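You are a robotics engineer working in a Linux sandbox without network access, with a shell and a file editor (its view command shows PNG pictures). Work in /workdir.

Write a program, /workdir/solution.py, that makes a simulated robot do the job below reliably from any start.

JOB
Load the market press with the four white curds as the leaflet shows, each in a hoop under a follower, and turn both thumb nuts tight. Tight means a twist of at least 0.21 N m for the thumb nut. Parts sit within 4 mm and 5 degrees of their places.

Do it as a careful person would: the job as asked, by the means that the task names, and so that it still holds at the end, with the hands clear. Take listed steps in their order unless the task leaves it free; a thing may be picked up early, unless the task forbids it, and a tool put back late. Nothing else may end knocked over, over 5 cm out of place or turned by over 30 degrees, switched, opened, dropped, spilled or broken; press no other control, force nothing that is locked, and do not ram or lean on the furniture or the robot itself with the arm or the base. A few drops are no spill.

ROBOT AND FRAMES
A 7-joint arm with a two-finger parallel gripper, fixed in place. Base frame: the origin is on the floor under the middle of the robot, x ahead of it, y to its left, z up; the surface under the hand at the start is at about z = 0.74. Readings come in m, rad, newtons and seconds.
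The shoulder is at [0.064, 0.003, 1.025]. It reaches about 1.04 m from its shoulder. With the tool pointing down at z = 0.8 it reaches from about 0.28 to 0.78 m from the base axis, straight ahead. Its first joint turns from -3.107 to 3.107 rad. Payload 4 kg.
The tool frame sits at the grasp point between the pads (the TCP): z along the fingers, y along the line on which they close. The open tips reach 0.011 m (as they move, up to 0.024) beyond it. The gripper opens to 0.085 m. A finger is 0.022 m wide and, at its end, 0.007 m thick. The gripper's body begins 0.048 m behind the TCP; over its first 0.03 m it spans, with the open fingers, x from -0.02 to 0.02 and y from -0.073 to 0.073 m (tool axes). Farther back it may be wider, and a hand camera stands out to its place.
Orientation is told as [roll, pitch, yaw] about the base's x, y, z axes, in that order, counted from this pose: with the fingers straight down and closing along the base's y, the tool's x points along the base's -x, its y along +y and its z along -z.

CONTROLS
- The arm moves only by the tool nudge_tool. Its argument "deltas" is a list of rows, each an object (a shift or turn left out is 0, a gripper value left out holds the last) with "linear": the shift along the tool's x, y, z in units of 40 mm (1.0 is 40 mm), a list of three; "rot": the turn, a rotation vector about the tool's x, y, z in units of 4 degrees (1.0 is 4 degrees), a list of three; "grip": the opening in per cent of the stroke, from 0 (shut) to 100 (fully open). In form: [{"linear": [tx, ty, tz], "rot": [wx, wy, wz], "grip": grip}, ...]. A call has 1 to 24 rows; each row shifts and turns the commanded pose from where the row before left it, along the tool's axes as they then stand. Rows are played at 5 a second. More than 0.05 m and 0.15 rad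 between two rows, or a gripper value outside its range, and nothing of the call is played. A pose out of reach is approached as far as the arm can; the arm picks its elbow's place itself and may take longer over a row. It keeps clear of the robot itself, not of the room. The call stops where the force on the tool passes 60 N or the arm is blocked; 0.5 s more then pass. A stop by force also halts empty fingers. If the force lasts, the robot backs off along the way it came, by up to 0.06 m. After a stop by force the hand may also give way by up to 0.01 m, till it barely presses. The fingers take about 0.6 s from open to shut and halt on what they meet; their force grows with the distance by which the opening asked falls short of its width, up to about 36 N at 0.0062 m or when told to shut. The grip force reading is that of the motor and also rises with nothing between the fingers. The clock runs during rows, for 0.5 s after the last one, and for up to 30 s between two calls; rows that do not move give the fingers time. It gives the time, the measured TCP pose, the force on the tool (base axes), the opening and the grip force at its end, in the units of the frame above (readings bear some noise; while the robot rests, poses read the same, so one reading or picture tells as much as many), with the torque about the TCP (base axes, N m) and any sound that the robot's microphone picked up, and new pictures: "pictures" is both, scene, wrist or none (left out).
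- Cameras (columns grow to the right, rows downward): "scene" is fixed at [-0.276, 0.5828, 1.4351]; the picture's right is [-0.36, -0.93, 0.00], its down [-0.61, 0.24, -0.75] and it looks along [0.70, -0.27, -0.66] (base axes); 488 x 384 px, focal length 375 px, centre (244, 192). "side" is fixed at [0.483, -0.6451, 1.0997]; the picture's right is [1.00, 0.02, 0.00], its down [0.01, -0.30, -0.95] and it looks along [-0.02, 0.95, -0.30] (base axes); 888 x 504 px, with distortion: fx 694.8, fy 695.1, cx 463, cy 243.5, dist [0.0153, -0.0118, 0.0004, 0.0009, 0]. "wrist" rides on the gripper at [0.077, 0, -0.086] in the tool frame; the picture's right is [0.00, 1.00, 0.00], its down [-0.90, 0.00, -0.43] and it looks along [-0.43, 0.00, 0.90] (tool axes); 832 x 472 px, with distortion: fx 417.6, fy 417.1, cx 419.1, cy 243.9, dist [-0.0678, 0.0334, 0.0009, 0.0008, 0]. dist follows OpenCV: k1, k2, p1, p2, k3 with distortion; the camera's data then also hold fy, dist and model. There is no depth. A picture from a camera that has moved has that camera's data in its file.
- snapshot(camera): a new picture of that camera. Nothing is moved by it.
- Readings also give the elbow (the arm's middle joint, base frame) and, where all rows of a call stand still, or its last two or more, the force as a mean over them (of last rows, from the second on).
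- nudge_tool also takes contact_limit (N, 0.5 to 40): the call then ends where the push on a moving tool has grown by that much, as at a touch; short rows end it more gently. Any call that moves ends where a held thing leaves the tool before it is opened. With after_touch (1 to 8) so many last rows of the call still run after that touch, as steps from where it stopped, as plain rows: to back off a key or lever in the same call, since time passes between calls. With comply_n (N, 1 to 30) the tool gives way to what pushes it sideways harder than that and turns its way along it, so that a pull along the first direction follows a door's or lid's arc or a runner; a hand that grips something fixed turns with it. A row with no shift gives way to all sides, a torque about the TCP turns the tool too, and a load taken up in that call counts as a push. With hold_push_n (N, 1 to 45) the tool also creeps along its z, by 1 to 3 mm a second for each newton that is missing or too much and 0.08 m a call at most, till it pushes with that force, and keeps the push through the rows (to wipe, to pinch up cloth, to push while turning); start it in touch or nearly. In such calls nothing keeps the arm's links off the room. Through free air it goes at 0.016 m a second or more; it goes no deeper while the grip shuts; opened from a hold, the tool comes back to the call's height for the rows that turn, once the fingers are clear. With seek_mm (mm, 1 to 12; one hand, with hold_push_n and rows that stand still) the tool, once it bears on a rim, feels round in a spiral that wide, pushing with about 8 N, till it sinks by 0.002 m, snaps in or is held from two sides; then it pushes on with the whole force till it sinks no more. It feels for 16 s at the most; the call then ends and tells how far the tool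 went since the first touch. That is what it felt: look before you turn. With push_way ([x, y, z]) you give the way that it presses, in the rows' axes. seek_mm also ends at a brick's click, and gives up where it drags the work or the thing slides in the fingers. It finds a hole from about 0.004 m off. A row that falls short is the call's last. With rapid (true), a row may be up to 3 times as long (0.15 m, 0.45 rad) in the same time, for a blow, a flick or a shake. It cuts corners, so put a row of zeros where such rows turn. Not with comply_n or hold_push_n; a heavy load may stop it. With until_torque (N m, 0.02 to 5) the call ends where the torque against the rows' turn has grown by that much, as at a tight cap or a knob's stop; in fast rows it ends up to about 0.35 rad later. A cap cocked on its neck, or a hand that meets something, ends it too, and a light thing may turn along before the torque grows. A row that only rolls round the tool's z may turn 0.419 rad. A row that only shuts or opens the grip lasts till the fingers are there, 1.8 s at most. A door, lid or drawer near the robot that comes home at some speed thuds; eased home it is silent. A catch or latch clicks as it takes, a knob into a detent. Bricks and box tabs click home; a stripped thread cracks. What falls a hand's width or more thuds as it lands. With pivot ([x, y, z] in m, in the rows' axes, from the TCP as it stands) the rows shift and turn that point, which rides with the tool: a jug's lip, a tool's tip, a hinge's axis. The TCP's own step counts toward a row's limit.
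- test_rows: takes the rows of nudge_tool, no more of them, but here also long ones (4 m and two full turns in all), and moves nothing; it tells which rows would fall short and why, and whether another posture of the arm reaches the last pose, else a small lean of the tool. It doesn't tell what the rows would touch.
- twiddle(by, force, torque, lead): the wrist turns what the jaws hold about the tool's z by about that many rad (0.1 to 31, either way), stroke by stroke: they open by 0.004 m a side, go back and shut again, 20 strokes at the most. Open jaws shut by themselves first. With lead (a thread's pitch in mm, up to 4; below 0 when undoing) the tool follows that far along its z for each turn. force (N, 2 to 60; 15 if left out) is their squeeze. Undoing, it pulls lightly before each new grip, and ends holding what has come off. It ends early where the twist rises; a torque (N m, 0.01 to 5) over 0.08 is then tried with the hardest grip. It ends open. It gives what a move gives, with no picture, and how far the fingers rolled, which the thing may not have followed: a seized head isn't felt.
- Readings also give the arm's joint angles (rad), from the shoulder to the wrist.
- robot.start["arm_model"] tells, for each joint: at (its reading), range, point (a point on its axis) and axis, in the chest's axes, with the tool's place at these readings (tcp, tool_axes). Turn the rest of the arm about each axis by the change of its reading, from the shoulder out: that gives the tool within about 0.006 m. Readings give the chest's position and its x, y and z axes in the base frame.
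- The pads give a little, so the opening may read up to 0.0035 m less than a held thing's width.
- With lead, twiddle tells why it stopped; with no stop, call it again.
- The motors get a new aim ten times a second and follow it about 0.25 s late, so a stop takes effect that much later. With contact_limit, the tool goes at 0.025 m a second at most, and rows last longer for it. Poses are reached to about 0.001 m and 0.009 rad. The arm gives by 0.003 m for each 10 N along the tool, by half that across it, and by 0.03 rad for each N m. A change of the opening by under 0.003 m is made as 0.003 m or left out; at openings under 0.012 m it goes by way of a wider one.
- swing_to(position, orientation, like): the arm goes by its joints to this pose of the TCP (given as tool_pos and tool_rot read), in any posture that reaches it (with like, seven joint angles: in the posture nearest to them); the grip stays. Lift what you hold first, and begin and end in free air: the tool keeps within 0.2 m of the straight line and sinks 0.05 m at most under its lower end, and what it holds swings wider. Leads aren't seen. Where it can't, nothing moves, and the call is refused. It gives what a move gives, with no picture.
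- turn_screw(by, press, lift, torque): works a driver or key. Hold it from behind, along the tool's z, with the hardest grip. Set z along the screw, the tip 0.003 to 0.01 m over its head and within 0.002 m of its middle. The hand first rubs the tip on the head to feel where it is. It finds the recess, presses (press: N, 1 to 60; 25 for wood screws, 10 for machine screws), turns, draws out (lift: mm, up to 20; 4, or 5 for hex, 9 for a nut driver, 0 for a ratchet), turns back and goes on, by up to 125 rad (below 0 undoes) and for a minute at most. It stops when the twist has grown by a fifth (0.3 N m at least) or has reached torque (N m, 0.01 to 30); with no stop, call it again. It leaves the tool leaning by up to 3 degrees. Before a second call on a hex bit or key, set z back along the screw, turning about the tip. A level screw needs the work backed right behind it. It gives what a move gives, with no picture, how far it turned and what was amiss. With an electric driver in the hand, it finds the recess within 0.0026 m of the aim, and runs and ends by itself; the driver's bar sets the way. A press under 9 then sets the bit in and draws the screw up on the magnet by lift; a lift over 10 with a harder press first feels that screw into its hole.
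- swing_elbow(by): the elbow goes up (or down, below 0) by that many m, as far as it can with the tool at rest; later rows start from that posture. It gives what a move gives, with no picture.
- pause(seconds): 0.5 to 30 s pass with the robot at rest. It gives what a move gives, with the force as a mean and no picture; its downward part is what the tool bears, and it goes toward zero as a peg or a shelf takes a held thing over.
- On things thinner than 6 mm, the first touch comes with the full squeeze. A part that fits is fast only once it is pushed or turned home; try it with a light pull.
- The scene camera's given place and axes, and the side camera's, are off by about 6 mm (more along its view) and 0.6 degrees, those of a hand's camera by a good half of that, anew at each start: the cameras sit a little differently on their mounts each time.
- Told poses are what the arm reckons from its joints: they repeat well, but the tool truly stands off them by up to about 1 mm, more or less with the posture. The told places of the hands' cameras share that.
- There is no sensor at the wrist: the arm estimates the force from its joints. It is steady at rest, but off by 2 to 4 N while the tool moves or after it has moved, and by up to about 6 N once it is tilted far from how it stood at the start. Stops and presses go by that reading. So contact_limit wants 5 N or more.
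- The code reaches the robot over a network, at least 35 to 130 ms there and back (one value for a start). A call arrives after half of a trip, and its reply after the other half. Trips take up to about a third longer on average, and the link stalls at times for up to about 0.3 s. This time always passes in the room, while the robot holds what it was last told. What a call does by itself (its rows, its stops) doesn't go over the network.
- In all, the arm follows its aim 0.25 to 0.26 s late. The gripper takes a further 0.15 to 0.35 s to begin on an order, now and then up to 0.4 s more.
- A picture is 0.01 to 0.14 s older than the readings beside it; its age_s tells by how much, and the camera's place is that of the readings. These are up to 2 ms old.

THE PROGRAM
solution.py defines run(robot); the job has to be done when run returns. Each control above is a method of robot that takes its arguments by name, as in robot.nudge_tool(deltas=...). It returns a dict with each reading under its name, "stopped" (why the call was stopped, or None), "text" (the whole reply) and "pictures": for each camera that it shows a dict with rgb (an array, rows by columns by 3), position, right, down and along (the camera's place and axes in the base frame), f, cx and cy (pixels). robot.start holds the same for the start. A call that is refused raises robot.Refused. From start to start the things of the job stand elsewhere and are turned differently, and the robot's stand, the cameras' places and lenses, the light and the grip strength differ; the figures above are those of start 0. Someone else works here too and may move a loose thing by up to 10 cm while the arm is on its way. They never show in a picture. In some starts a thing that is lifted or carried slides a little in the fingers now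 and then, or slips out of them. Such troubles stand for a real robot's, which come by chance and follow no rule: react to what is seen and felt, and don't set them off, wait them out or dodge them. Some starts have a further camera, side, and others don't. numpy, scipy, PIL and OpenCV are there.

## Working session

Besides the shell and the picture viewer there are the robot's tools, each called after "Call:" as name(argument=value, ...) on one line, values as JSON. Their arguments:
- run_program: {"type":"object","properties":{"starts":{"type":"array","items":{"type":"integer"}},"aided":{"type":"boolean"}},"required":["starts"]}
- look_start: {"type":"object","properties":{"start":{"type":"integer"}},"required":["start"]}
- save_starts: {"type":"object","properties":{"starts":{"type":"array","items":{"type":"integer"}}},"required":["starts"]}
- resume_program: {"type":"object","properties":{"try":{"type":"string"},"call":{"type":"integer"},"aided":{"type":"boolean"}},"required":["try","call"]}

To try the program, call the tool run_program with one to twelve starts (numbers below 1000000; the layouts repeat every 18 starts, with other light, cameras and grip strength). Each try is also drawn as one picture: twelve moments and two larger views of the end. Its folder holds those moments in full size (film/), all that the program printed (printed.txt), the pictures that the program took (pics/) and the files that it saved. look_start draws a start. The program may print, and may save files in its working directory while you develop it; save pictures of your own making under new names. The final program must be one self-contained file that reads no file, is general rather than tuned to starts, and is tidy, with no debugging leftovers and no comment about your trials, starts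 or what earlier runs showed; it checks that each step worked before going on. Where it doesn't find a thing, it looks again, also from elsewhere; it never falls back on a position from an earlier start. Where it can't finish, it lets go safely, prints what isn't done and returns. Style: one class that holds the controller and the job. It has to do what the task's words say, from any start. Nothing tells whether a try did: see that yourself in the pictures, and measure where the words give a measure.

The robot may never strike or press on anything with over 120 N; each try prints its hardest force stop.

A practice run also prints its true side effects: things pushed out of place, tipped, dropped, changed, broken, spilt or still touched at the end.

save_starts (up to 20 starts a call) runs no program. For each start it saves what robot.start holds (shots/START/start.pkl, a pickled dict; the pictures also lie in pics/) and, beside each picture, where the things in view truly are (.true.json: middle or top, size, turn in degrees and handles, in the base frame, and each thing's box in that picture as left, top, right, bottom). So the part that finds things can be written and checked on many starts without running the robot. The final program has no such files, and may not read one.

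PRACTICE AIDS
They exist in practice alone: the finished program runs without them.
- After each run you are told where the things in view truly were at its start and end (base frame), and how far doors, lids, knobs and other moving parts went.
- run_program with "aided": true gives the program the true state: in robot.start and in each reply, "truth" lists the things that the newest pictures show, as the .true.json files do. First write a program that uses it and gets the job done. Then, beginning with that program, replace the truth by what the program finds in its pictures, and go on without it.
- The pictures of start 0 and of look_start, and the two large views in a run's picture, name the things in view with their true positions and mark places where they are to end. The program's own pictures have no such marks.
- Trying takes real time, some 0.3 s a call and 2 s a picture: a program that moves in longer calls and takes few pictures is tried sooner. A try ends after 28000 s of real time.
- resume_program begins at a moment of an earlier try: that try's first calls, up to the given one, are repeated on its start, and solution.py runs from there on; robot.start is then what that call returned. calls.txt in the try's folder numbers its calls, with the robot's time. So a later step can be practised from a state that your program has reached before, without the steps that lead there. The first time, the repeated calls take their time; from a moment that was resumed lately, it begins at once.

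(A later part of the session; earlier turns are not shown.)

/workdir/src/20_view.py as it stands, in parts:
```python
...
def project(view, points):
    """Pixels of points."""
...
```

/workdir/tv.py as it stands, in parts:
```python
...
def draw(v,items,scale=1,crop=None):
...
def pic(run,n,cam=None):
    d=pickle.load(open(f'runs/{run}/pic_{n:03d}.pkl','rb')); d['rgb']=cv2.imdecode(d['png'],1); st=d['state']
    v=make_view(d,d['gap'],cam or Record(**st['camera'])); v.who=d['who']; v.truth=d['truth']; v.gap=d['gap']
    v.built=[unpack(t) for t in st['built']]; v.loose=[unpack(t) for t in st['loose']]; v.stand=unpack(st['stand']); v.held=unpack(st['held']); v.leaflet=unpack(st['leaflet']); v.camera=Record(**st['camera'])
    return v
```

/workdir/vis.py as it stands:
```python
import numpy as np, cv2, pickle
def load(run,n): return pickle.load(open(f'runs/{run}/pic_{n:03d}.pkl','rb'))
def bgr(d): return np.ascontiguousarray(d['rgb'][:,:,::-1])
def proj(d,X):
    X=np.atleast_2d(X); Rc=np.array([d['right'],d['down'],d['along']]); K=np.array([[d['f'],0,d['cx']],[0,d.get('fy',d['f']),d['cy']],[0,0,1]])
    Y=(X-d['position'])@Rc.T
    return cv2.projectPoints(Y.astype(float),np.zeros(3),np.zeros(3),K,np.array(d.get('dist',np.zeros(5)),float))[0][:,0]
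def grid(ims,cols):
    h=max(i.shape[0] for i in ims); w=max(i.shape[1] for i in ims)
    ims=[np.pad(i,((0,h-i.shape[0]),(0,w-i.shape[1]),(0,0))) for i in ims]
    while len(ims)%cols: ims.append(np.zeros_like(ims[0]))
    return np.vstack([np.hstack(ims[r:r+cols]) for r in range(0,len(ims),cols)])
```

View /workdir/v/a.png

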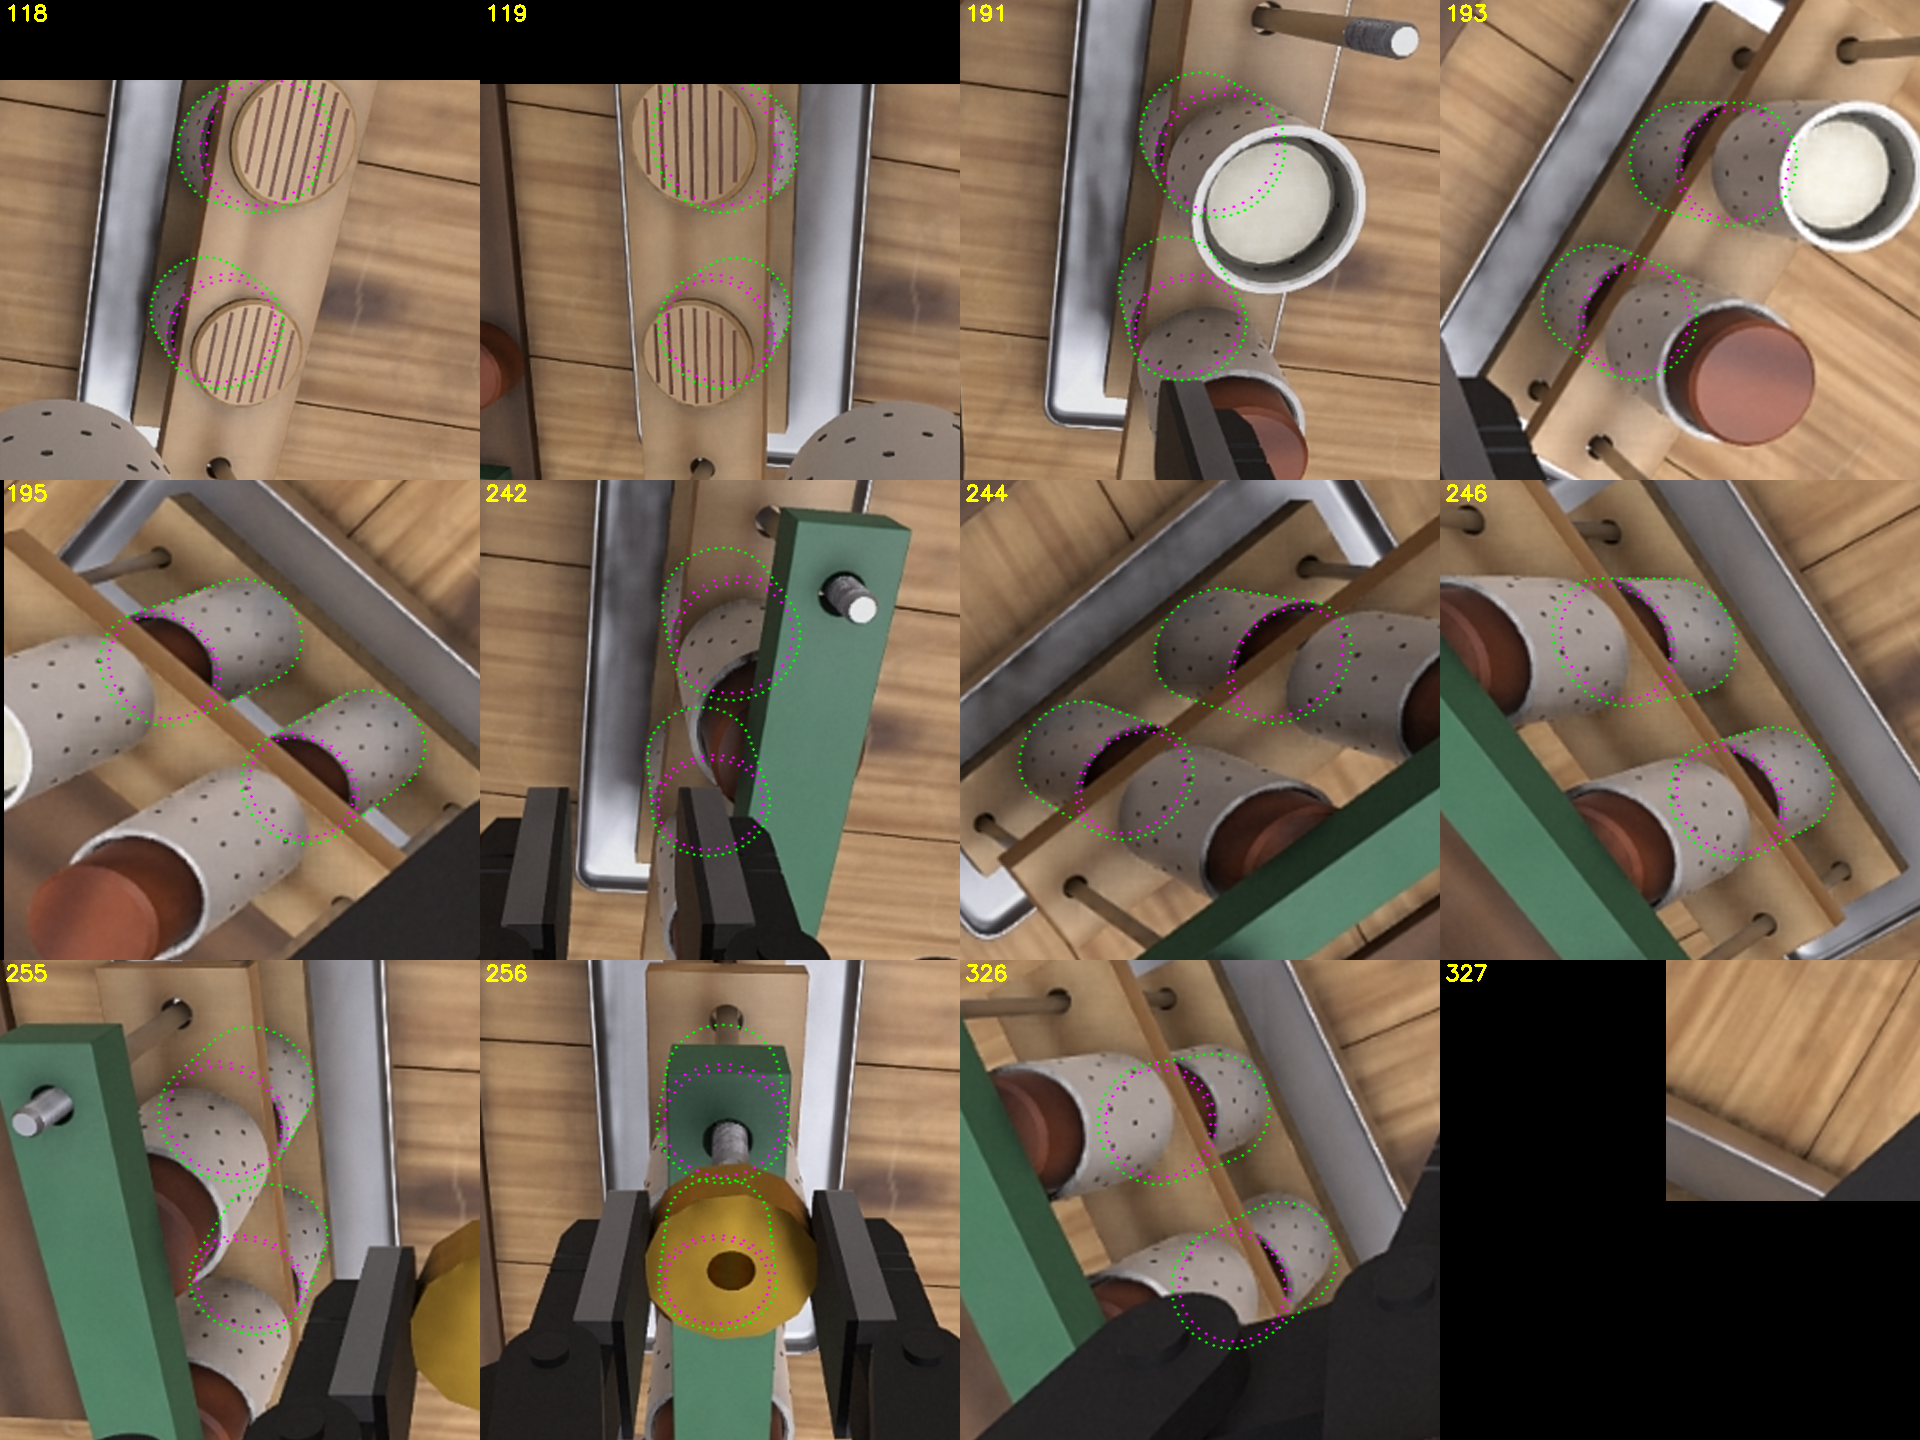

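```bash
cd /workdir && cat > tg.py <<'E'
import glob,re,sys
for f in sorted(sum((glob.glob(f'runs/{r}_start*/log.txt') for r in sys.argv[1:]),[])):
    L=open(f).read().splitlines(); out=[]; t0=None; last=None
    for i,l in enumerate(L):
        m=re.match(r'\[\d+ (\d+)s\] nut \[\s*([-\d.]+)\s+([-\d.]+)\s+([-\d.]+)',l)
        if m: last=m
        m=re.match(r'\[\d+ (\d+)s\] turned ([\d.]+) (\S+) (\S+) (\S+)',l)
        if m:
            if last: out.append('| %s z%.1f:'%(int(float(last.group(2))),float(last.group(4))-900)); last=None
            t0=t0 or int(m.group(1)); out.append('%.0f'%float(m.group(2))); F=m.group(5)
        m=re.match(r'\[\d+ (\d+)s\] end real',l)
        if m and t0: print(f.split('/')[1],'%ds'%(int(m.group(1))-t0),'F',F,' '.join(out))
E
python3 tg.py 022 023 026
```

```text
023_start22 174s F 30.2 | 373 z55.7: 15 14 15 15 14 | 462 z55.4: 15 15 23 14 8 | 373 z55.0: 15 14 30 25 | 462 z54.9: 30 1 | 373 z54.6: 10 1 29 | 462 z55.1: 29 1
023_start24 127s F 29.2 | 478 z55.6: 15 14 9 13 1 | 352 z55.7: 16 15 14 0 0 | 477 z55.3: 2 13 29 2 | 352 z54.7: 30 1
023_start28 138s F 27.8 | 367 z55.5: 15 15 15 24 14 | 515 z55.3: 5 15 14 9 2 | 367 z54.8: 2 13 1 4 | 515 z54.8: 4 0 | 366 z54.7: 27 30
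023_start31 88s F 25.5 | 529 z56.2: 15 11 0 0 | 347 z55.6: 18 11 2 29 | 529 z55.8: 1 0
023_start35 180s F 22.3 | 465 z55.4: 15 15 15 15 15 | 471 z55.1: 9 22 2 1 | 465 z54.8: 15 7 8 14 29 | 471 z54.8: 13 16 0 30 | 465 z54.6: 14 5 0 | 471 z54.8: 30 30
023_start36 117s F 25.0 | 508 z55.7: 13 0 18 6 8 | 354 z55.7: 23 16 15 4 0 | 508 z55.5: 30 1 | 354 z55.5: 0 1
023_start37 154s F 23.6 | 367 z56.2: 14 0 18 2 0 | 494 z55.8: 1 0 | 367 z55.9: 15 13 0 0 | 493 z56.0: 16 0 0 | 367 z55.8: 15 23 1 29
023_start38 214s F 23.6 | 580 z55.2: 15 14 14 10 0 | 404 z55.9: 15 14 3 10 24 | 580 z55.1: 8 30 2 | 404 z55.6: 4 19 7 11 30 | 580 z54.9: 2 29 | 404 z55.1: 29 1 | 580 z55.1: 2 27
023_start43 156s F 31.8 | 277 z55.8: 14 15 15 14 10 | 472 z55.4: 3 15 22 30 1 | 277 z55.3: 5 29 | 472 z55.6: 3 22 0 30 | 277 z55.4: 30 29
023_start52 152s F 31.2 | 406 z55.3: 15 10 1 30 | 329 z55.7: 8 6 11 21 2 | 406 z55.5: 4 20 0 1 | 329 z55.4: 16 15 22 1 29 | 406 z55.5: 0 30
026_start33 110s F 28.5 | 498 z55.5: 15 14 7 30 29 | 328 z55.5: 5 26 | 498 z55.5: 22 15 0 0 | 328 z55.7: 30 29
026_start35 174s F 21.8 | 465 z55.2: 15 15 14 15 16 | 471 z55.7: 13 26 3 | 465 z54.5: 15 15 14 1 28 | 471 z55.6: 14 14 4 30 | 465 z54.4: 7 1 30 | 471 z55.5: 2 29
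026_start56 85s F 27.4 | 580 z55.7: 14 15 14 0 29 | 404 z55.7: 29 1 | 580 z55.4: 3 3
026_start57 130s F 33.6 | 508 z55.8: 15 15 30 30 | 411 z55.8: 30 29 | 508 z55.7: 16 29 0 | 411 z56.2: 2 8 0 30 | 508 z55.6: 1 29
026_start59 180s F 31.4 | 301 z55.2: 14 16 15 15 15 | 431 z55.8: 22 15 13 2 23 | 301 z54.6: 15 24 4 1 | 431 z55.0: 2 30 | 303 z54.7: 10 7 17 0 1 | 433 z54.9: 2 0
026_start62 176s F 19.7 | 382 z55.7: 16 15 14 13 21 | 525 z55.4: 1 15 16 28 18 | 382 z54.8: 15 15 0 4 | 525 z55.1: 26 1 | 382 z54.6: 0 6 0 0 | 525 z54.8: 3 30
026_start63 140s F 29.9 | 528 z55.3: 22 15 6 0 | 544 z55.6: 15 15 1 20 30 | 528 z55.7: 10 0 0 | 545 z55.3: 30 1 | 528 z55.3: 30 0
026_start66 141s F 23.3 | 479 z55.6: 15 15 23 5 17 | 573 z55.1: 9 9 4 2 | 478 z55.1: 7 0 29 | 573 z55.3: 15 28 5 | 478 z55.3: 0 2
026_start71 114s F 26.4 | 465 z56.5: 14 16 30 0 | 471 z55.6: 30 1 | 465 z55.9: 15 15 0 30 | 471 z55.8: 29 1
```

```bash
cd /workdir && ls shots/0 shots/0/pics 2>/dev/null | head -20; python3 - <<'E'
import json,glob
f=sorted(glob.glob('shots/0/**/*.true.json',recursive=True))[0]
print(f, open(f).read()[:900])
E
grep -n "getcwd\|START\|start_no" e_hunt2.py e_mix.py e_nut3.py | head; cat e_nut3.py | head -70
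```

```text
shots/0:
pics
start.pkl

shots/0/pics:
000_scene.json
000_scene.png
000_scene.true.json
000_side.json
000_side.png
000_side.true.json
000_wrist.json
000_wrist.png
000_wrist.true.json
shots/0/pics/000_scene.true.json {"time_s": 0.0, "things": [{"name": "press stand", "centre": [0.432, 0.246, 0.85], "size": [0.28, 0.13, 0.22], "yaw": 142.0, "tilt": 0, "foot_top_z": [0.74, 0.96], "box": [228, 107, 297, 232]}, {"name": "drain plank", "centre": [0.684, 0.037, 0.76], "size": [0.23, 0.056, 0.02], "yaw": 45.0, "tilt": 0, "foot_top_z": [0.75, 0.77], "box": [258, 118, 327, 143]}, {"name": "cheese hoop", "centre": [0.245, 0.637, 0.777], "size": [0.056, 0.056, 0.054], "yaw": -50.0, "tilt": 0, "foot_top_z": [0.75, 0.804], "box": [114, 261, 146, 298]}, {"name": "white curd", "centre": [0.546, -0.007, 0.769], "size": [0.046, 0.046, 0.038], "yaw": -132.0, "tilt": 0, "foot_top_z": [0.75, 0.788], "box": [317, 138, 333, 155]}, {"name": "wooden follower", "centre": [0.37, 0.47, 0.765], "size": [0.047, 0.047, 0.03], "yaw": 17.0, "tilt": 0, "foot_top_z": [0.75, 0.78], "box": [182, 213, 202, 234]}, {"name": "cheese hoop",
e_hunt2.py:47:    curd_test(job,int(re.findall(r'\d+',os.getcwd())[-1]))
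e_mix.py:43:    job.say(os.getcwd()); n=int(re.findall(r'\d+',os.getcwd())[-1])
e_mix.py:44:    if n in CURD_STARTS: return curd_test(job,n%4)
e_mix.py:51:CURD_STARTS=(18,19,20,21,25,27)
def EXPERIMENT(job):
    near,far=job.built[-2:]
    job.grip_rate=5000
    job.rise(); job.centre_on(far); job.roll(4.0,0.3)
    for i in range(2):
        if i: job.roll(4.0,0.3)
        job.pinch_nut(12); job.roll(-4.0); job.grip(NUT_OPEN)
    job.say('real %.0f'%(time.time()-job.t0))
    job.tighten()
```

```bash
cd /workdir && cat > t_rod.py <<'E'
import glob,pickle,re,json,numpy as np
np.set_printoptions(suppress=True,linewidth=220,precision=1)
for lay in range(18):
    t=[x for x in json.load(open(f'shots/{lay}/pics/000_scene.true.json'))['things'] if x['name']=='press stand'][0]
    print('layout',lay,t['centre'][:2],t['yaw'])
    for d in sorted(glob.glob('runs/02[236]_start*')):
        if int(d.split('start')[1])%18!=lay: continue
        S=sorted(glob.glob(d+'/state_*.pkl'),key=lambda f:int(f.split('_')[-1][:-4])); out=[]
        for f in S:
            s=pickle.load(open(f,'rb')); n=len(s['built'])
            if n in (0,1,8,15,16,17):
                p,R=s['stand']['pose']; y=np.degrees(np.arctan2(R[1,0],R[0,0])); dy=(y-t['yaw']+90)%180-90
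                a=np.radians(t['yaw']); e=(p[:2]-t['centre'][:2])*1000; e=np.array([e@[np.cos(a),np.sin(a)],e@[-np.sin(a),np.cos(a)]])
                out.append('%d:%4.1f %4.1f %4.1f'%(n,*e,dy))
        print('   ',d[5:].ljust(12),' | '.join(out[:6]))
E
python3 t_rod.py
```

```text
layout 0 [0.432, 0.246] 142.0
    023_start36  0: 1.0 -0.2 -0.0 | 1: 1.2 -0.3 -0.1 | 8: 1.2 -0.2 -0.1 | 15: 1.3 -0.5 -0.3 | 16: 1.2  0.6  0.1 | 17: 0.7  0.4 -0.1
    026_start54  0:-0.6 -1.0  0.1
layout 1 [0.43, 0.305] -130.0
    023_start37  0: 0.8  0.9 -0.1 | 1: 1.2  0.8 -0.5 | 8: 1.2  0.9 -0.5 | 15: 1.2  0.4 -0.7 | 16: 1.3 -0.5  0.5 | 17: 1.4  0.3 -0.8
layout 2 [0.493, -0.011] -26.0
    023_start38  0:-0.2  0.1 -0.0 | 1:-0.6  0.2  0.0 | 8:-0.6 -0.1  0.0 | 15:-0.7  0.6 -0.2 | 16:-0.9  0.3 -0.1 | 17:-0.5 -0.1 -0.0
    026_start56  0:-0.3 -0.7  0.1 | 1:-0.6 -0.6 -0.1 | 8:-0.8 -0.7 -0.1 | 15:-0.7 -0.3 -0.3 | 16:-0.5 -1.0  0.1 | 17:-0.4 -0.2  0.7
layout 3 [0.461, -0.074] -61.0
    022_start39  0:-0.4  0.2  0.5 | 1:-0.5  0.3  0.3 | 8:-0.5  0.4  0.3 | 15:-0.5  0.5  0.3 | 16:-0.4 -0.7  0.6 | 17:-0.6 -0.2  0.6
    026_start57  0:-0.6 -1.5  0.6 | 1:-1.0 -1.8  0.5 | 8:-0.9 -1.7  0.5 | 15:-1.2 -2.2  0.8 | 16:-0.9 -2.0  0.7 | 17:-0.2 -2.3  0.3
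layout 4 [0.419, 0.441] -117.0
    022_start4   0:-0.0 -0.7  0.1 | 1:-0.0 -0.5  0.1 | 8:-0.4  0.1  0.6
    023_start22  0: 0.4 -1.2  0.1 | 1: 0.6 -1.3  0.0 | 8: 0.1 -2.0 -0.2 | 15: 0.8 -1.7 -0.3 | 16: 0.4 -2.2  0.8 | 17: 0.2 -1.4  0.1
layout 5 [0.365, 0.404] -132.0
    026_start59  0:-0.5 -0.1  0.5 | 1:-0.5 -0.2 -0.0 | 8:-0.4 -0.0 -0.0 | 15:-0.5 -0.4 -0.1 | 16:-0.6 -0.2  0.7 | 17:-0.4 -1.0 -0.5
layout 6 [0.414, 0.394] -50.0
    023_start24  0: 0.5  0.8 -0.1 | 1: 0.6  2.0  0.1 | 8: 0.6  1.9  0.2 | 15: 0.6  2.4  0.4 | 16: 0.5 -0.1 -0.0 | 17: 0.7 -0.0 -0.2
layout 7 [0.376, 0.331] 4.0
    023_start43  0:-1.0  0.1  0.5 | 1:-1.2  0.3  0.5 | 8:-1.2  0.1  0.5 | 15:-1.1  0.2  0.3 | 16:-1.0  0.5  0.9 | 17:-1.2 -0.2  0.4
layout 8 [0.454, 0.308] 43.0
    026_start62  0:-0.1  0.4  0.1 | 1: 0.0  0.7 -0.1 | 8: 0.2  1.0 -0.3 | 15:-0.1  0.2  0.1 | 16:-0.1  0.4  0.1 | 17:-0.1  0.1  0.1
layout 9 [0.536, -0.034] 85.0
    022_start9   0: 1.1  0.1  0.2 | 1: 0.3 -0.1  0.1 | 8: 0.3 -0.3  0.3 | 15: 0.3 -0.0 -0.1 | 16: 1.2  1.1  0.4 | 17: 0.4  0.8  0.1
    026_start63  0: 0.5 -0.8  0.2 | 1: 0.3 -1.6  0.4 | 8: 0.2 -1.3  0.4 | 15: 0.3 -0.7  0.1 | 16: 0.3 -0.2  0.2 | 17: 0.1 -0.1  0.0
layout 10 [0.44, 0.402] -139.0
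    022_start10  0:-0.4  0.6 -0.1 | 1:-0.3  0.3 -0.0 | 8:-0.1  0.7  0.2
    023_start28  0:-1.3 -0.0 -0.0 | 1:-1.2  0.1 -0.2 | 8:-1.2  0.1 -0.2 | 15:-1.2  0.2 -0.2 | 16:-1.4 -0.3  0.2 | 17:-1.5  0.1 -0.1
layout 11 [0.439, -0.122] -29.0
    022_start11  0:-1.1  0.4  0.1 | 1:-0.9  0.7 -0.1 | 8:-0.9  0.6 -0.0 | 15:-1.0  0.2  0.2 | 16:-1.0  0.2  0.2 | 17:-0.6  0.1  0.2
layout 12 [0.526, -0.137] 61.0
    023_start30  0: 0.4  1.1  0.4 | 1: 0.5 -0.2  0.3 | 8: 0.4 -0.1  0.3
    026_start66  0: 0.7 -0.4  0.1 | 1: 0.2 -0.9  0.4 | 8: 0.0 -0.9  0.5 | 15:-0.0 -0.2  0.0 | 16: 0.5  0.2  0.1 | 17: 0.2  0.4  0.1
layout 13 [0.439, 0.391] 158.0
    022_start13  0: 0.8 -0.5 -0.3
    023_start31  0: 0.7 -0.1 -0.5 | 1: 0.6 -0.7 -0.6 | 8: 0.5 -0.6 -0.4 | 15: 0.7 -1.0 -0.5 | 16: 0.9  0.4 -0.2 | 17: 0.8  0.0 -0.3
layout 14 [0.413, 0.021] 58.0
    022_start14  0: 0.4 -0.6 -0.4 | 1:-0.1 -0.3 -0.1 | 8:-0.0 -0.4 -0.2 | 15: 0.1 -0.4 -0.0 | 16: 0.0  0.1  0.0 | 17:-0.3  0.4 -0.3
    026_start68  0: 0.2  0.8 -0.1 | 1: 0.0  0.7 -0.1 | 8: 0.1  0.5 -0.1 | 15: 0.0  1.1 -0.4 | 16: 0.1  1.2 -0.1
layout 15 [0.413, 0.289] 150.0
    022_start15  0: 0.7  0.3  0.4 | 1: 1.1 -0.2 -0.1 | 8: 1.2 -0.2 -0.1
    023_start33  0:-0.1 -1.0  0.4 | 1: 0.4 -1.0 -0.0 | 8:-0.1  0.1  0.8 | 15: 0.2 -0.3  0.4 | 16:-0.1 -0.0  0.4
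    026_start33  0:-0.0 -1.0  0.4 | 1: 0.4 -0.8  0.1 | 8: 0.4 -1.1  0.1 | 15: 0.4 -0.9  0.0 | 16: 0.0  0.0  0.4 | 17:-0.5 -0.2  0.4
    026_start69  0: 0.7  0.8  0.3 | 1: 1.1  0.6  0.1 | 8: 1.1  0.7  0.1
layout 16 [0.367, -0.066] 113.0
    022_start34  0: 0.8 -0.6  0.1 | 1: 0.8 -1.1  0.3 | 8: 0.8 -0.7 -0.1
    023_start52  0:-0.4 -0.8  0.1 | 1:-0.5 -1.5  0.3 | 8:-0.2 -1.0 -0.2 | 15:-0.1 -0.2  0.2 | 16:-0.2 -0.3  0.1 | 17:-0.6 -0.2 -0.2
layout 17 [0.468, 0.406] -92.0
    022_start17  0: 0.2 -0.9  0.2
    023_start35  0: 0.0  0.5  0.2 | 1: 0.1  0.6  0.2 | 8: 0.2  0.5  0.2 | 15: 0.2  0.3 -0.0 | 16: 0.1 -0.4  0.9 | 17: 0.0  0.9  0.4
    026_start35  0:-0.1  0.6  0.2 | 1:-0.2  0.5  0.2 | 8:-0.1  0.4  0.1 | 15: 0.1  0.3  0.0 | 16:-0.1 -0.2  0.7 | 17: 0.2  0.6  0.2
    026_start71  0:-1.2  0.4  0.2 | 1:-1.1  0.4  0.1 | 8:-1.3  0.3  0.3 | 15:-0.9  0.7  0.1 | 16:-0.8  0.6 -0.2 | 17:-1.5  0.7  0.4
```

```bash
cd /workdir && cat > zp.py <<'E'
"""zp.py RUN x,y,z halfwidth_m n... : crops about a point"""
from tv import *
run=sys.argv[1]; p=np.array([float(x) for x in sys.argv[2].split(',')]); hw=float(sys.argv[3]); ims=[]; size=400; cols=4
for a in sys.argv[4:]:
    if a[0]=='c': cols=int(a[1:]); continue
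    v=pic(run,int(a)); x,y=project(v,p); w=hw*v.focal[0]/((p-v.pose[0])@v.pose[1][:,2])
    k=size/2/w; im=draw(v,[],k); x,y,w=int(np.clip(x,0,832)*k),int(np.clip(y,0,472)*k),size//2
    im=np.pad(im,((w,w),(w,w),(0,0)))[y:y+2*w,x:x+2*w].copy(); cv2.putText(im,a,(5,20),0,0.7,(0,255,255),2); ims.append(im)
cv2.imwrite('v/a.png',grid(ims,cols))
E
python3 zp.py 026_start68 .397,.383,.764 0.03 241 242 245 246 247 248 250 258
```

```text
(no output)
```

View /workdir/v/a.png

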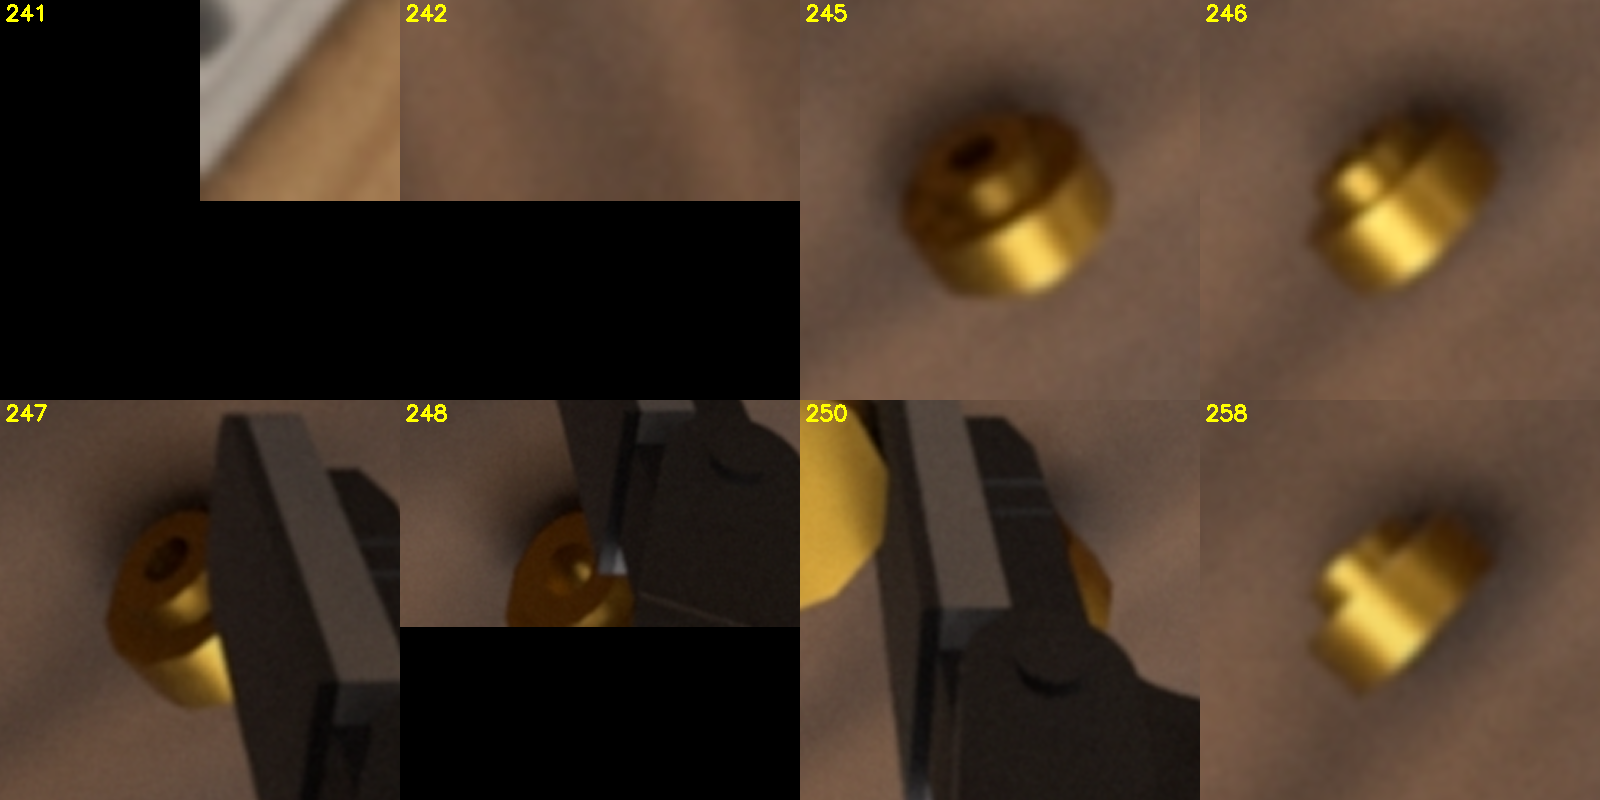

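```bash
cd /workdir; ls runs | grep 021; cat e_nut2.py | head -60; for d in runs/021*; do grep -v "pic " $d/log.txt | cut -c1-150 | sed 's/  */ /g' | tail -70; done
```

```text
021_start5
def txt(job,tag): job.say(tag,job.reply['tool_pos'],'F',job.reply['ft_force'],'T',job.reply['ft_torque'],'g',job.gap,job.reply['grasp_force'],'q',job.reply['joint angles'],job.reply['stopped'],[l for l in job.reply['text'].splitlines() if 'hear' in l or 'sound' in l],'real %.0f'%(time.time()-job.t0))
def nut_angle(v,pose):
    sh=Record(**{**vars(NUT),'name':'curd','pieces':[],'colour':None,'marks':marks(ring(0.0147,0.0055,144),ring(1,0,144),UP)})
    L=contour(v,sh,pose); off,w=edge_offsets(v,sh,L,3)
    d=L.points-pose[0]; th=np.arctan2(d[:,1],d[:,0])
    A=np.c_[np.ones(len(th)),np.cos(th),np.sin(th),np.cos(12*th),np.sin(12*th)]
    x=np.linalg.lstsq(A*w[:,None],off*w,rcond=None)[0]
    return np.arctan2(x[4],x[3])/12,np.hypot(x[3],x[4])
def see(job,nut):
    v=job.look(); p=fit([v],NUT,nut.pose,(0.003,0.003,0.0003,0.003,0.003,0.01),(12,8,5,3,3)); a,m=nut_angle(v,p)
    job.say('   nut',p[0]*1000,'ang %.1f amp %.2f'%(np.degrees(a)%30,m),'tool',v.tool[0]*1000,'%.1f'%(np.degrees(np.arctan2(v.tool[1][1,1],v.tool[1][0,1]))%30)); return a
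def wrist(job,place,rot,by):
    q=np.array(job.reply['joint angles']); q[6]-=by; rot=rot@spin(by*UP)
    job.note(job.robot.swing_to(position=list(place),like=q.tolist(),orientation=Rotation.from_matrix(rot@TOOL_DOWN).as_euler('xyz').tolist())); job.aim=job.pose; txt(job,'swing %.2f'%by); return rot
def EXPERIMENT(job):
    near,far=job.built[-2:]
    job.rise(); job.centre_on(far); txt(job,'centred')
    place,rot=job.pose; place=[float(x) for x in place]
    see(job,far)
    rot=wrist(job,place,rot,-1.0); see(job,far)
    rot=wrist(job,place,rot,4.0); see(job,far)
    rot=wrist(job,place,rot,-4.0); see(job,far)
    for opening in (0.026,0.026,0.0245,0.0245):
        job.grip(opening); txt(job,'shut'); out=[]
        for i in range(10):
            job.follow([(job.aim[0],job.aim[1]@spin(np.radians(4.5)*UP))]); out.append('%.2f/%.1f'%(job.reply['ft_torque'][2],job.gap*1000))
        job.say('STAIR',*out); job.grip(0.042); txt(job,'open'); see(job,far)
    job.rise()
[904 1440s] turned 15.5 0.06 []
[905 1442s] torque 0.12 0.0276 22.3
[907 1443s] turned 13.7 0.07 []
[908 1445s] torque 0.05 0.0276 21.8
[910 1446s] turned 16.5 0.01 []
[911 1448s] grip 0.044 0.0444 0.1
[911 1448s] idle [-0.43, -0.04, 0.02]
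[914 1455s] grip 0.044 0.044 0.1
[920 1463s] nut [431.041 476.459 955.1 ] [ 0.2 -0. -0.6] [ 0. -0. -0.] 0.61 [0.532, 0.998, -1.162, 0.916, 0.883, 1.635, 1.555]
[920 1463s] centre [-0.9 0.4 0.8] [ 0.1 -0. -0.2]
[923 1465s] centre [ 0.3 -0.5 -0. ] [ 0.1 -0. -0.2]
[923 1465s] idle [-0.26, 0.27, -0.02]
[924 1467s] grip 0.0231 0.0292 31.6
[927 1470s] torque 0.1 0.0292 31.5
[929 1471s] turned 15.3 0.07 []
[930 1472s] torque 0.12 0.0292 31.0
[932 1474s] turned 15.3 0.13 []
[933 1475s] torque 0.23 0.0292 30.8
[935 1476s] turned 15.8 0.14 []
[936 1478s] torque 0.31 0.0292 31.4
[938 1479s] turned 14.1 0.17 []
[939 1481s] torque -0.02 0.0288 29.8
[941 1482s] turned 15.0 -0.09 []
[942 1484s] grip 0.044 0.044 0.1
[942 1484s] idle [-0.22, 0.37, -0.01]
[945 1491s] grip 0.044 0.044 0.1
[951 1499s] nut [300.327 331.153 954.412] [-0.1 0.3 -0.6] [-0. 0. 0.] 0.74 [0.115, 0.812, -1.511, 1.695, 0.812, 1.442, 1.21]
[951 1499s] centre [ 1.3 -0.6 1.7] [0.1 0.3 0.1]
[954 1501s] centre [-0.1 0.1 -0.5] [ 0.2 -0.1 0.1]
[954 1501s] idle [-0.09, 0.2, 0.0]
[955 1503s] grip 0.0231 0.0276 20.6
[958 1506s] torque 0.01 0.0276 20.8
[960 1507s] turned 15.1 0.05 []
[961 1509s] torque 0.2 0.0276 20.6
[963 1510s] turned 15.7 0.17 []
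[964 1512s] torque 0.08 0.0276 21.1
[966 1513s] turned 14.7 0.14 []
[967 1515s] torque 0.43 0.0296 33.9
[969 1516s] turned 29.7 0.41 []
[970 1518s] torque 0.4 0.0296 35.2
[972 1520s] turned 1.6 0.34 []
[973 1521s] grip 0.044 0.0448 0.0
[973 1521s] idle [-0.1, 0.22, 0.12]
[976 1529s] grip 0.044 0.0448 0.0
[982 1536s] nut [430.883 476.51 954.336] [-0.2 0.1 -0.8] [ 0. 0. -0.] 0.68 [0.536, 1.002, -1.157, 0.908, 0.88, 1.641, 1.564]
[982 1536s] centre [ 0.3 -0.4 0.2] [-0.2 0.2 -0.2]
[982 1536s] idle [-0.33, -0.06, 0.03]
[983 1538s] grip 0.0231 0.0288 26.8
[986 1541s] torque 0.0 0.0276 19.0
[988 1542s] turned 10.8 -0.01 []
[989 1544s] torque 0.37 0.03 34.7
[991 1545s] turned 19.6 0.17 []
[992 1547s] torque 0.16 0.03 33.9
[994 1548s] turned 0.8 -0.02 []
[995 1550s] torque 0.13 0.03 34.3
[997 1551s] turned 29.9 0.04 []
[998 1553s] grip 0.044 0.044 0.1
[998 1553s] idle [-0.13, 0.26, -0.06]
[1001 1560s] grip 0.044 0.044 0.1
[1007 1567s] nut [300.425 331.075 954.276] [ 0.1 -0.1 -0.1] [-0. 0. -0.] 0.72 [0.124, 0.791, -1.487, 1.696, 0.798, 1.424, 1.216]
[1007 1567s] centre [0. 0.5 1.4] [-0.1 -0.1 -0.1]
[1007 1567s] idle [-0.29, 0.19, 0.15]
[1008 1569s] grip 0.0231 0.0296 35.0
[1011 1573s] torque 0.36 0.0296 32.4
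[1013 1574s] turned 27.5 0.36 []
[1014 1576s] torque 0.29 0.0296 34.0
[1016 1577s] turned 0.0 0.21 []
[1017 1579s] grip 0.044 0.0436 0.1
[1017 1579s] idle [0.12, 0.44, 0.09]
[1018 1580s] end real 1674
```

```bash
cd /workdir && sed -n 376,470p runs/026_start68/log.txt | cut -c1-170 | sed 's/  */ /g' | awk '/pic /{printf "p%s ", $NF; next}{print}'
```

```text
p137 p138 [503 684s] seen hoop [588 466 775] t18 0.95
[503 684s] grasp hoop 0.94 0.05 0.08000000000000002 [ 0.723 0.705 0.796 0.009 0.027 -0.124] [0.005 0. 0.02 ] [0. 0.436 0. ]
[505 689s] grip 0.08 0.08 0.0
p139 [507 690s] close [ 0. -0.3 -0.7] [ 0.6 0.2 -0.2] 0.86 0.78
p140 [511 696s] between [ 0.2 -0.1 -0.4] [-0.1 -0. 0. ] 0.67
[512 698s] grip 0.052 0.0538 8.3
p141 [514 699s] shut [-0.4 0. 0.7] [0. 0.3 0.2] 0.56
p142 [517 702s] in hand [-3.5 0. 1. ] [ 0. -6.1 -0. ] 0.73 [-7.652 0.042 21.921] 0.0538 7.9
[517 702s] release 0.07 0.0289 0.0007 [ 0.144 0.375 0.901 0.871 0.41 -0.347]
p143 p144 [523 710s] in hand [ 0. 0.1 -0.1] [0. 0. 0.] 0.66 [-7.652 0.146 21.806] 0.0538 7.8
[523 710s] guide [ 0.2 -0.1 -0. ] [-0. 0. -0.] 0.77
[523 710s] error [ -20.4 76.6 -114.3] [ 17.5 -26.4 48.2]
p145 [527 716s] in hand [-0.2 0. 0.3] [-0. 0. -0.] 0.7 [-7.842 0.19 22.125] 0.0538 8.3
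[527 716s] guide [-0. 0. -0.] [-0. 0. 0.] 0.76
[527 716s] error [ -0.4 -0.8 -11.5] [-0.1 -0. 0.2]
p146 [530 718s] in hand [ 0.1 -0. -0.1] [-0. 0. -0.] 0.73 [-7.779 0.164 22.019] 0.0538 8.1
[530 718s] guide [-0. -0. -0.] [-0. 0. 0.] 0.76
[530 718s] error [-0.5 0.6 -0. ] [-0.1 -0. 0.2]
[532 720s] lowered True [-0.3 -0.2 1.4] [-0.2 -0.5 0.4] [0.5, -0.1, 2.1]
p147 [534 722s] in hand [ 4.4 0.3 -7.4] [ 0. -0.2 0. ] 0.47 [-3.421 0.414 14.624] 0.0538 8.1
[534 722s] miss [-0.498 -0.035 8.809]
[534 722s] MISHAP the hoop caught on its way down
p148 [536 723s] in hand [-5.6 -0.2 5.3] [-0.1 -9.2 -0. ] 0.73 [-8.976 0.22 19.957] 0.0538 8.3
[537 725s] release 0.38 0.016 0.0007 [ 0.137 0.377 0.9 1.401 0.689 -0.12 ]
p149 p150 [543 732s] in hand [ 0. -0.1 -0.1] [ 0. -0.1 -0. ] 0.69 [-8.976 0.165 19.864] 0.0538 8.1
[543 732s] guide [0.6 0.8 0. ] [ 0. -0. 0.] 0.74
[543 732s] error [ 8. -87. -114.4] [ 32.8 -29.1 75.6]
p151 [547 739s] in hand [ 0.1 -0.1 -0.1] [-0. -0.2 -0. ] 0.73 [-8.892 0.034 19.766] 0.0538 8.2
[547 739s] guide [0.1 0. 0. ] [ 0. -0. 0.1] 0.74
[547 739s] error [ 0.2 -1.2 -12.9] [0.5 0.2 0.2]
p152 [550 741s] in hand [ 0. -0.1 -0.1] [-0. -0.2 -0. ] 0.71 [-8.843 -0.063 19.71 ] 0.0538 8.4
[550 741s] guide [ 0. -0. 0.] [ 0. -0. 0.1] 0.74
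[550 741s] error [0.4 0.6 0.1] [-0. 0.3 0.2]
[552 743s] lowered True [ 0.9 -0.6 0.6] [0. 0.1 0.3] [0.0, 0.3, 3.1]
p153 [554 744s] in hand [ 5.2 0.2 -6.1] [ 0. -0.3 0. ] 0.5 [-3.613 0.101 13.598] 0.0538 8.5
[554 744s] miss [1.061 0.439 9.264]
[554 744s] MISHAP the hoop caught on its way down
p154 [556 746s] in hand [-3.7 -0. 1.8] [ 0.1 -11.2 0.1] 0.74 [-7.318 0.094 15.447] 0.0538 8.3
[560 755s] grip 0.068 0.0675 0.0
[561 757s] MISHAP the hoop had to be set down for a new hold
p155 p156 [570 772s] seen hoop [539 -6 768] t0 0.86
[570 772s] grasp hoop 0.02 0.0264 0.08000000000000002 [-0.012 0.479 0.79 0.043 0.001 0.007] [0. 0. 0.021] [0. 0. 0.]
[572 779s] grip 0.08 0.0807 0.1
p157 [574 780s] close [-0.5 0.3 -1.3] [-0.1 -0.4 -0. ] 0.84 0.82
p158 [578 786s] between [-0. -0.1 0.1] [-0.1 -0.7 0. ] 0.65
[579 788s] grip 0.052 0.0558 13.4
p159 [581 789s] shut [-1.2 0.2 0.4] [-0.3 0.7 0.2] 0.84
p160 [584 792s] in hand [ 0. -0. -0.] [-0. 0.1 -0. ] 0.75 [-1.222 0.21 21.441] 0.0558 14.2
[584 792s] release 0.03 0.0198 0.0007 [0.156 0.38 0.9 0.335 0.002 0.014]
p161 p162 [590 799s] in hand [ 0. -0. -0.1] [-0.1 -0.2 -0. ] 0.79 [-1.221 0.197 21.374] 0.0558 13.8
[590 799s] guide [-0.5 -0.7 -0. ] [-0. 0. -0.2] 0.77
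[590 799s] error [ 8.2 -82.8 -114.3] [ 0.5 0.8 19.2]
p163 [594 804s] in hand [ 0. -0. 0.5] [-0.1 -0.1 0. ] 0.68 [-1.215 0.194 21.855] 0.0558 14.5
[594 804s] guide [-0.1 -0. -0. ] [-0. 0. -0.1] 0.77
[594 804s] error [ -0.2 0.4 -11.7] [ 0.2 0. -0.1]
p164 [597 806s] in hand [-0. -0. -0.6] [ 0.2 -0. -0. ] 0.74 [-1.219 0.16 21.296] 0.0558 13.8
[597 806s] guide [-0. 0. -0.] [-0. -0. -0.] 0.76
[597 806s] error [ 0.4 0.2 -0.2] [ 0.1 -0.1 -0.1]
[599 809s] lowered True [-0.4 -0.2 -0.2] [-0. 0.1 0. ] [-0.5, 0.8, -1.5]
p165 [601 810s] in hand [ 0. 0. -0.] [ 0.1 0.1 -0. ] 0.76 [-1.218 0.185 21.267] 0.0558 14.3
[601 810s] miss [ 0.257 -0.368 0.539]
[602 812s] grip 0.068 0.0679 0.1
p166 p167 [608 818s] placed [-0.1 -0.5 -0.3] [-0. -0.7 -0.1] 0.88
[608 818s] ==== step 10 real 1375
```

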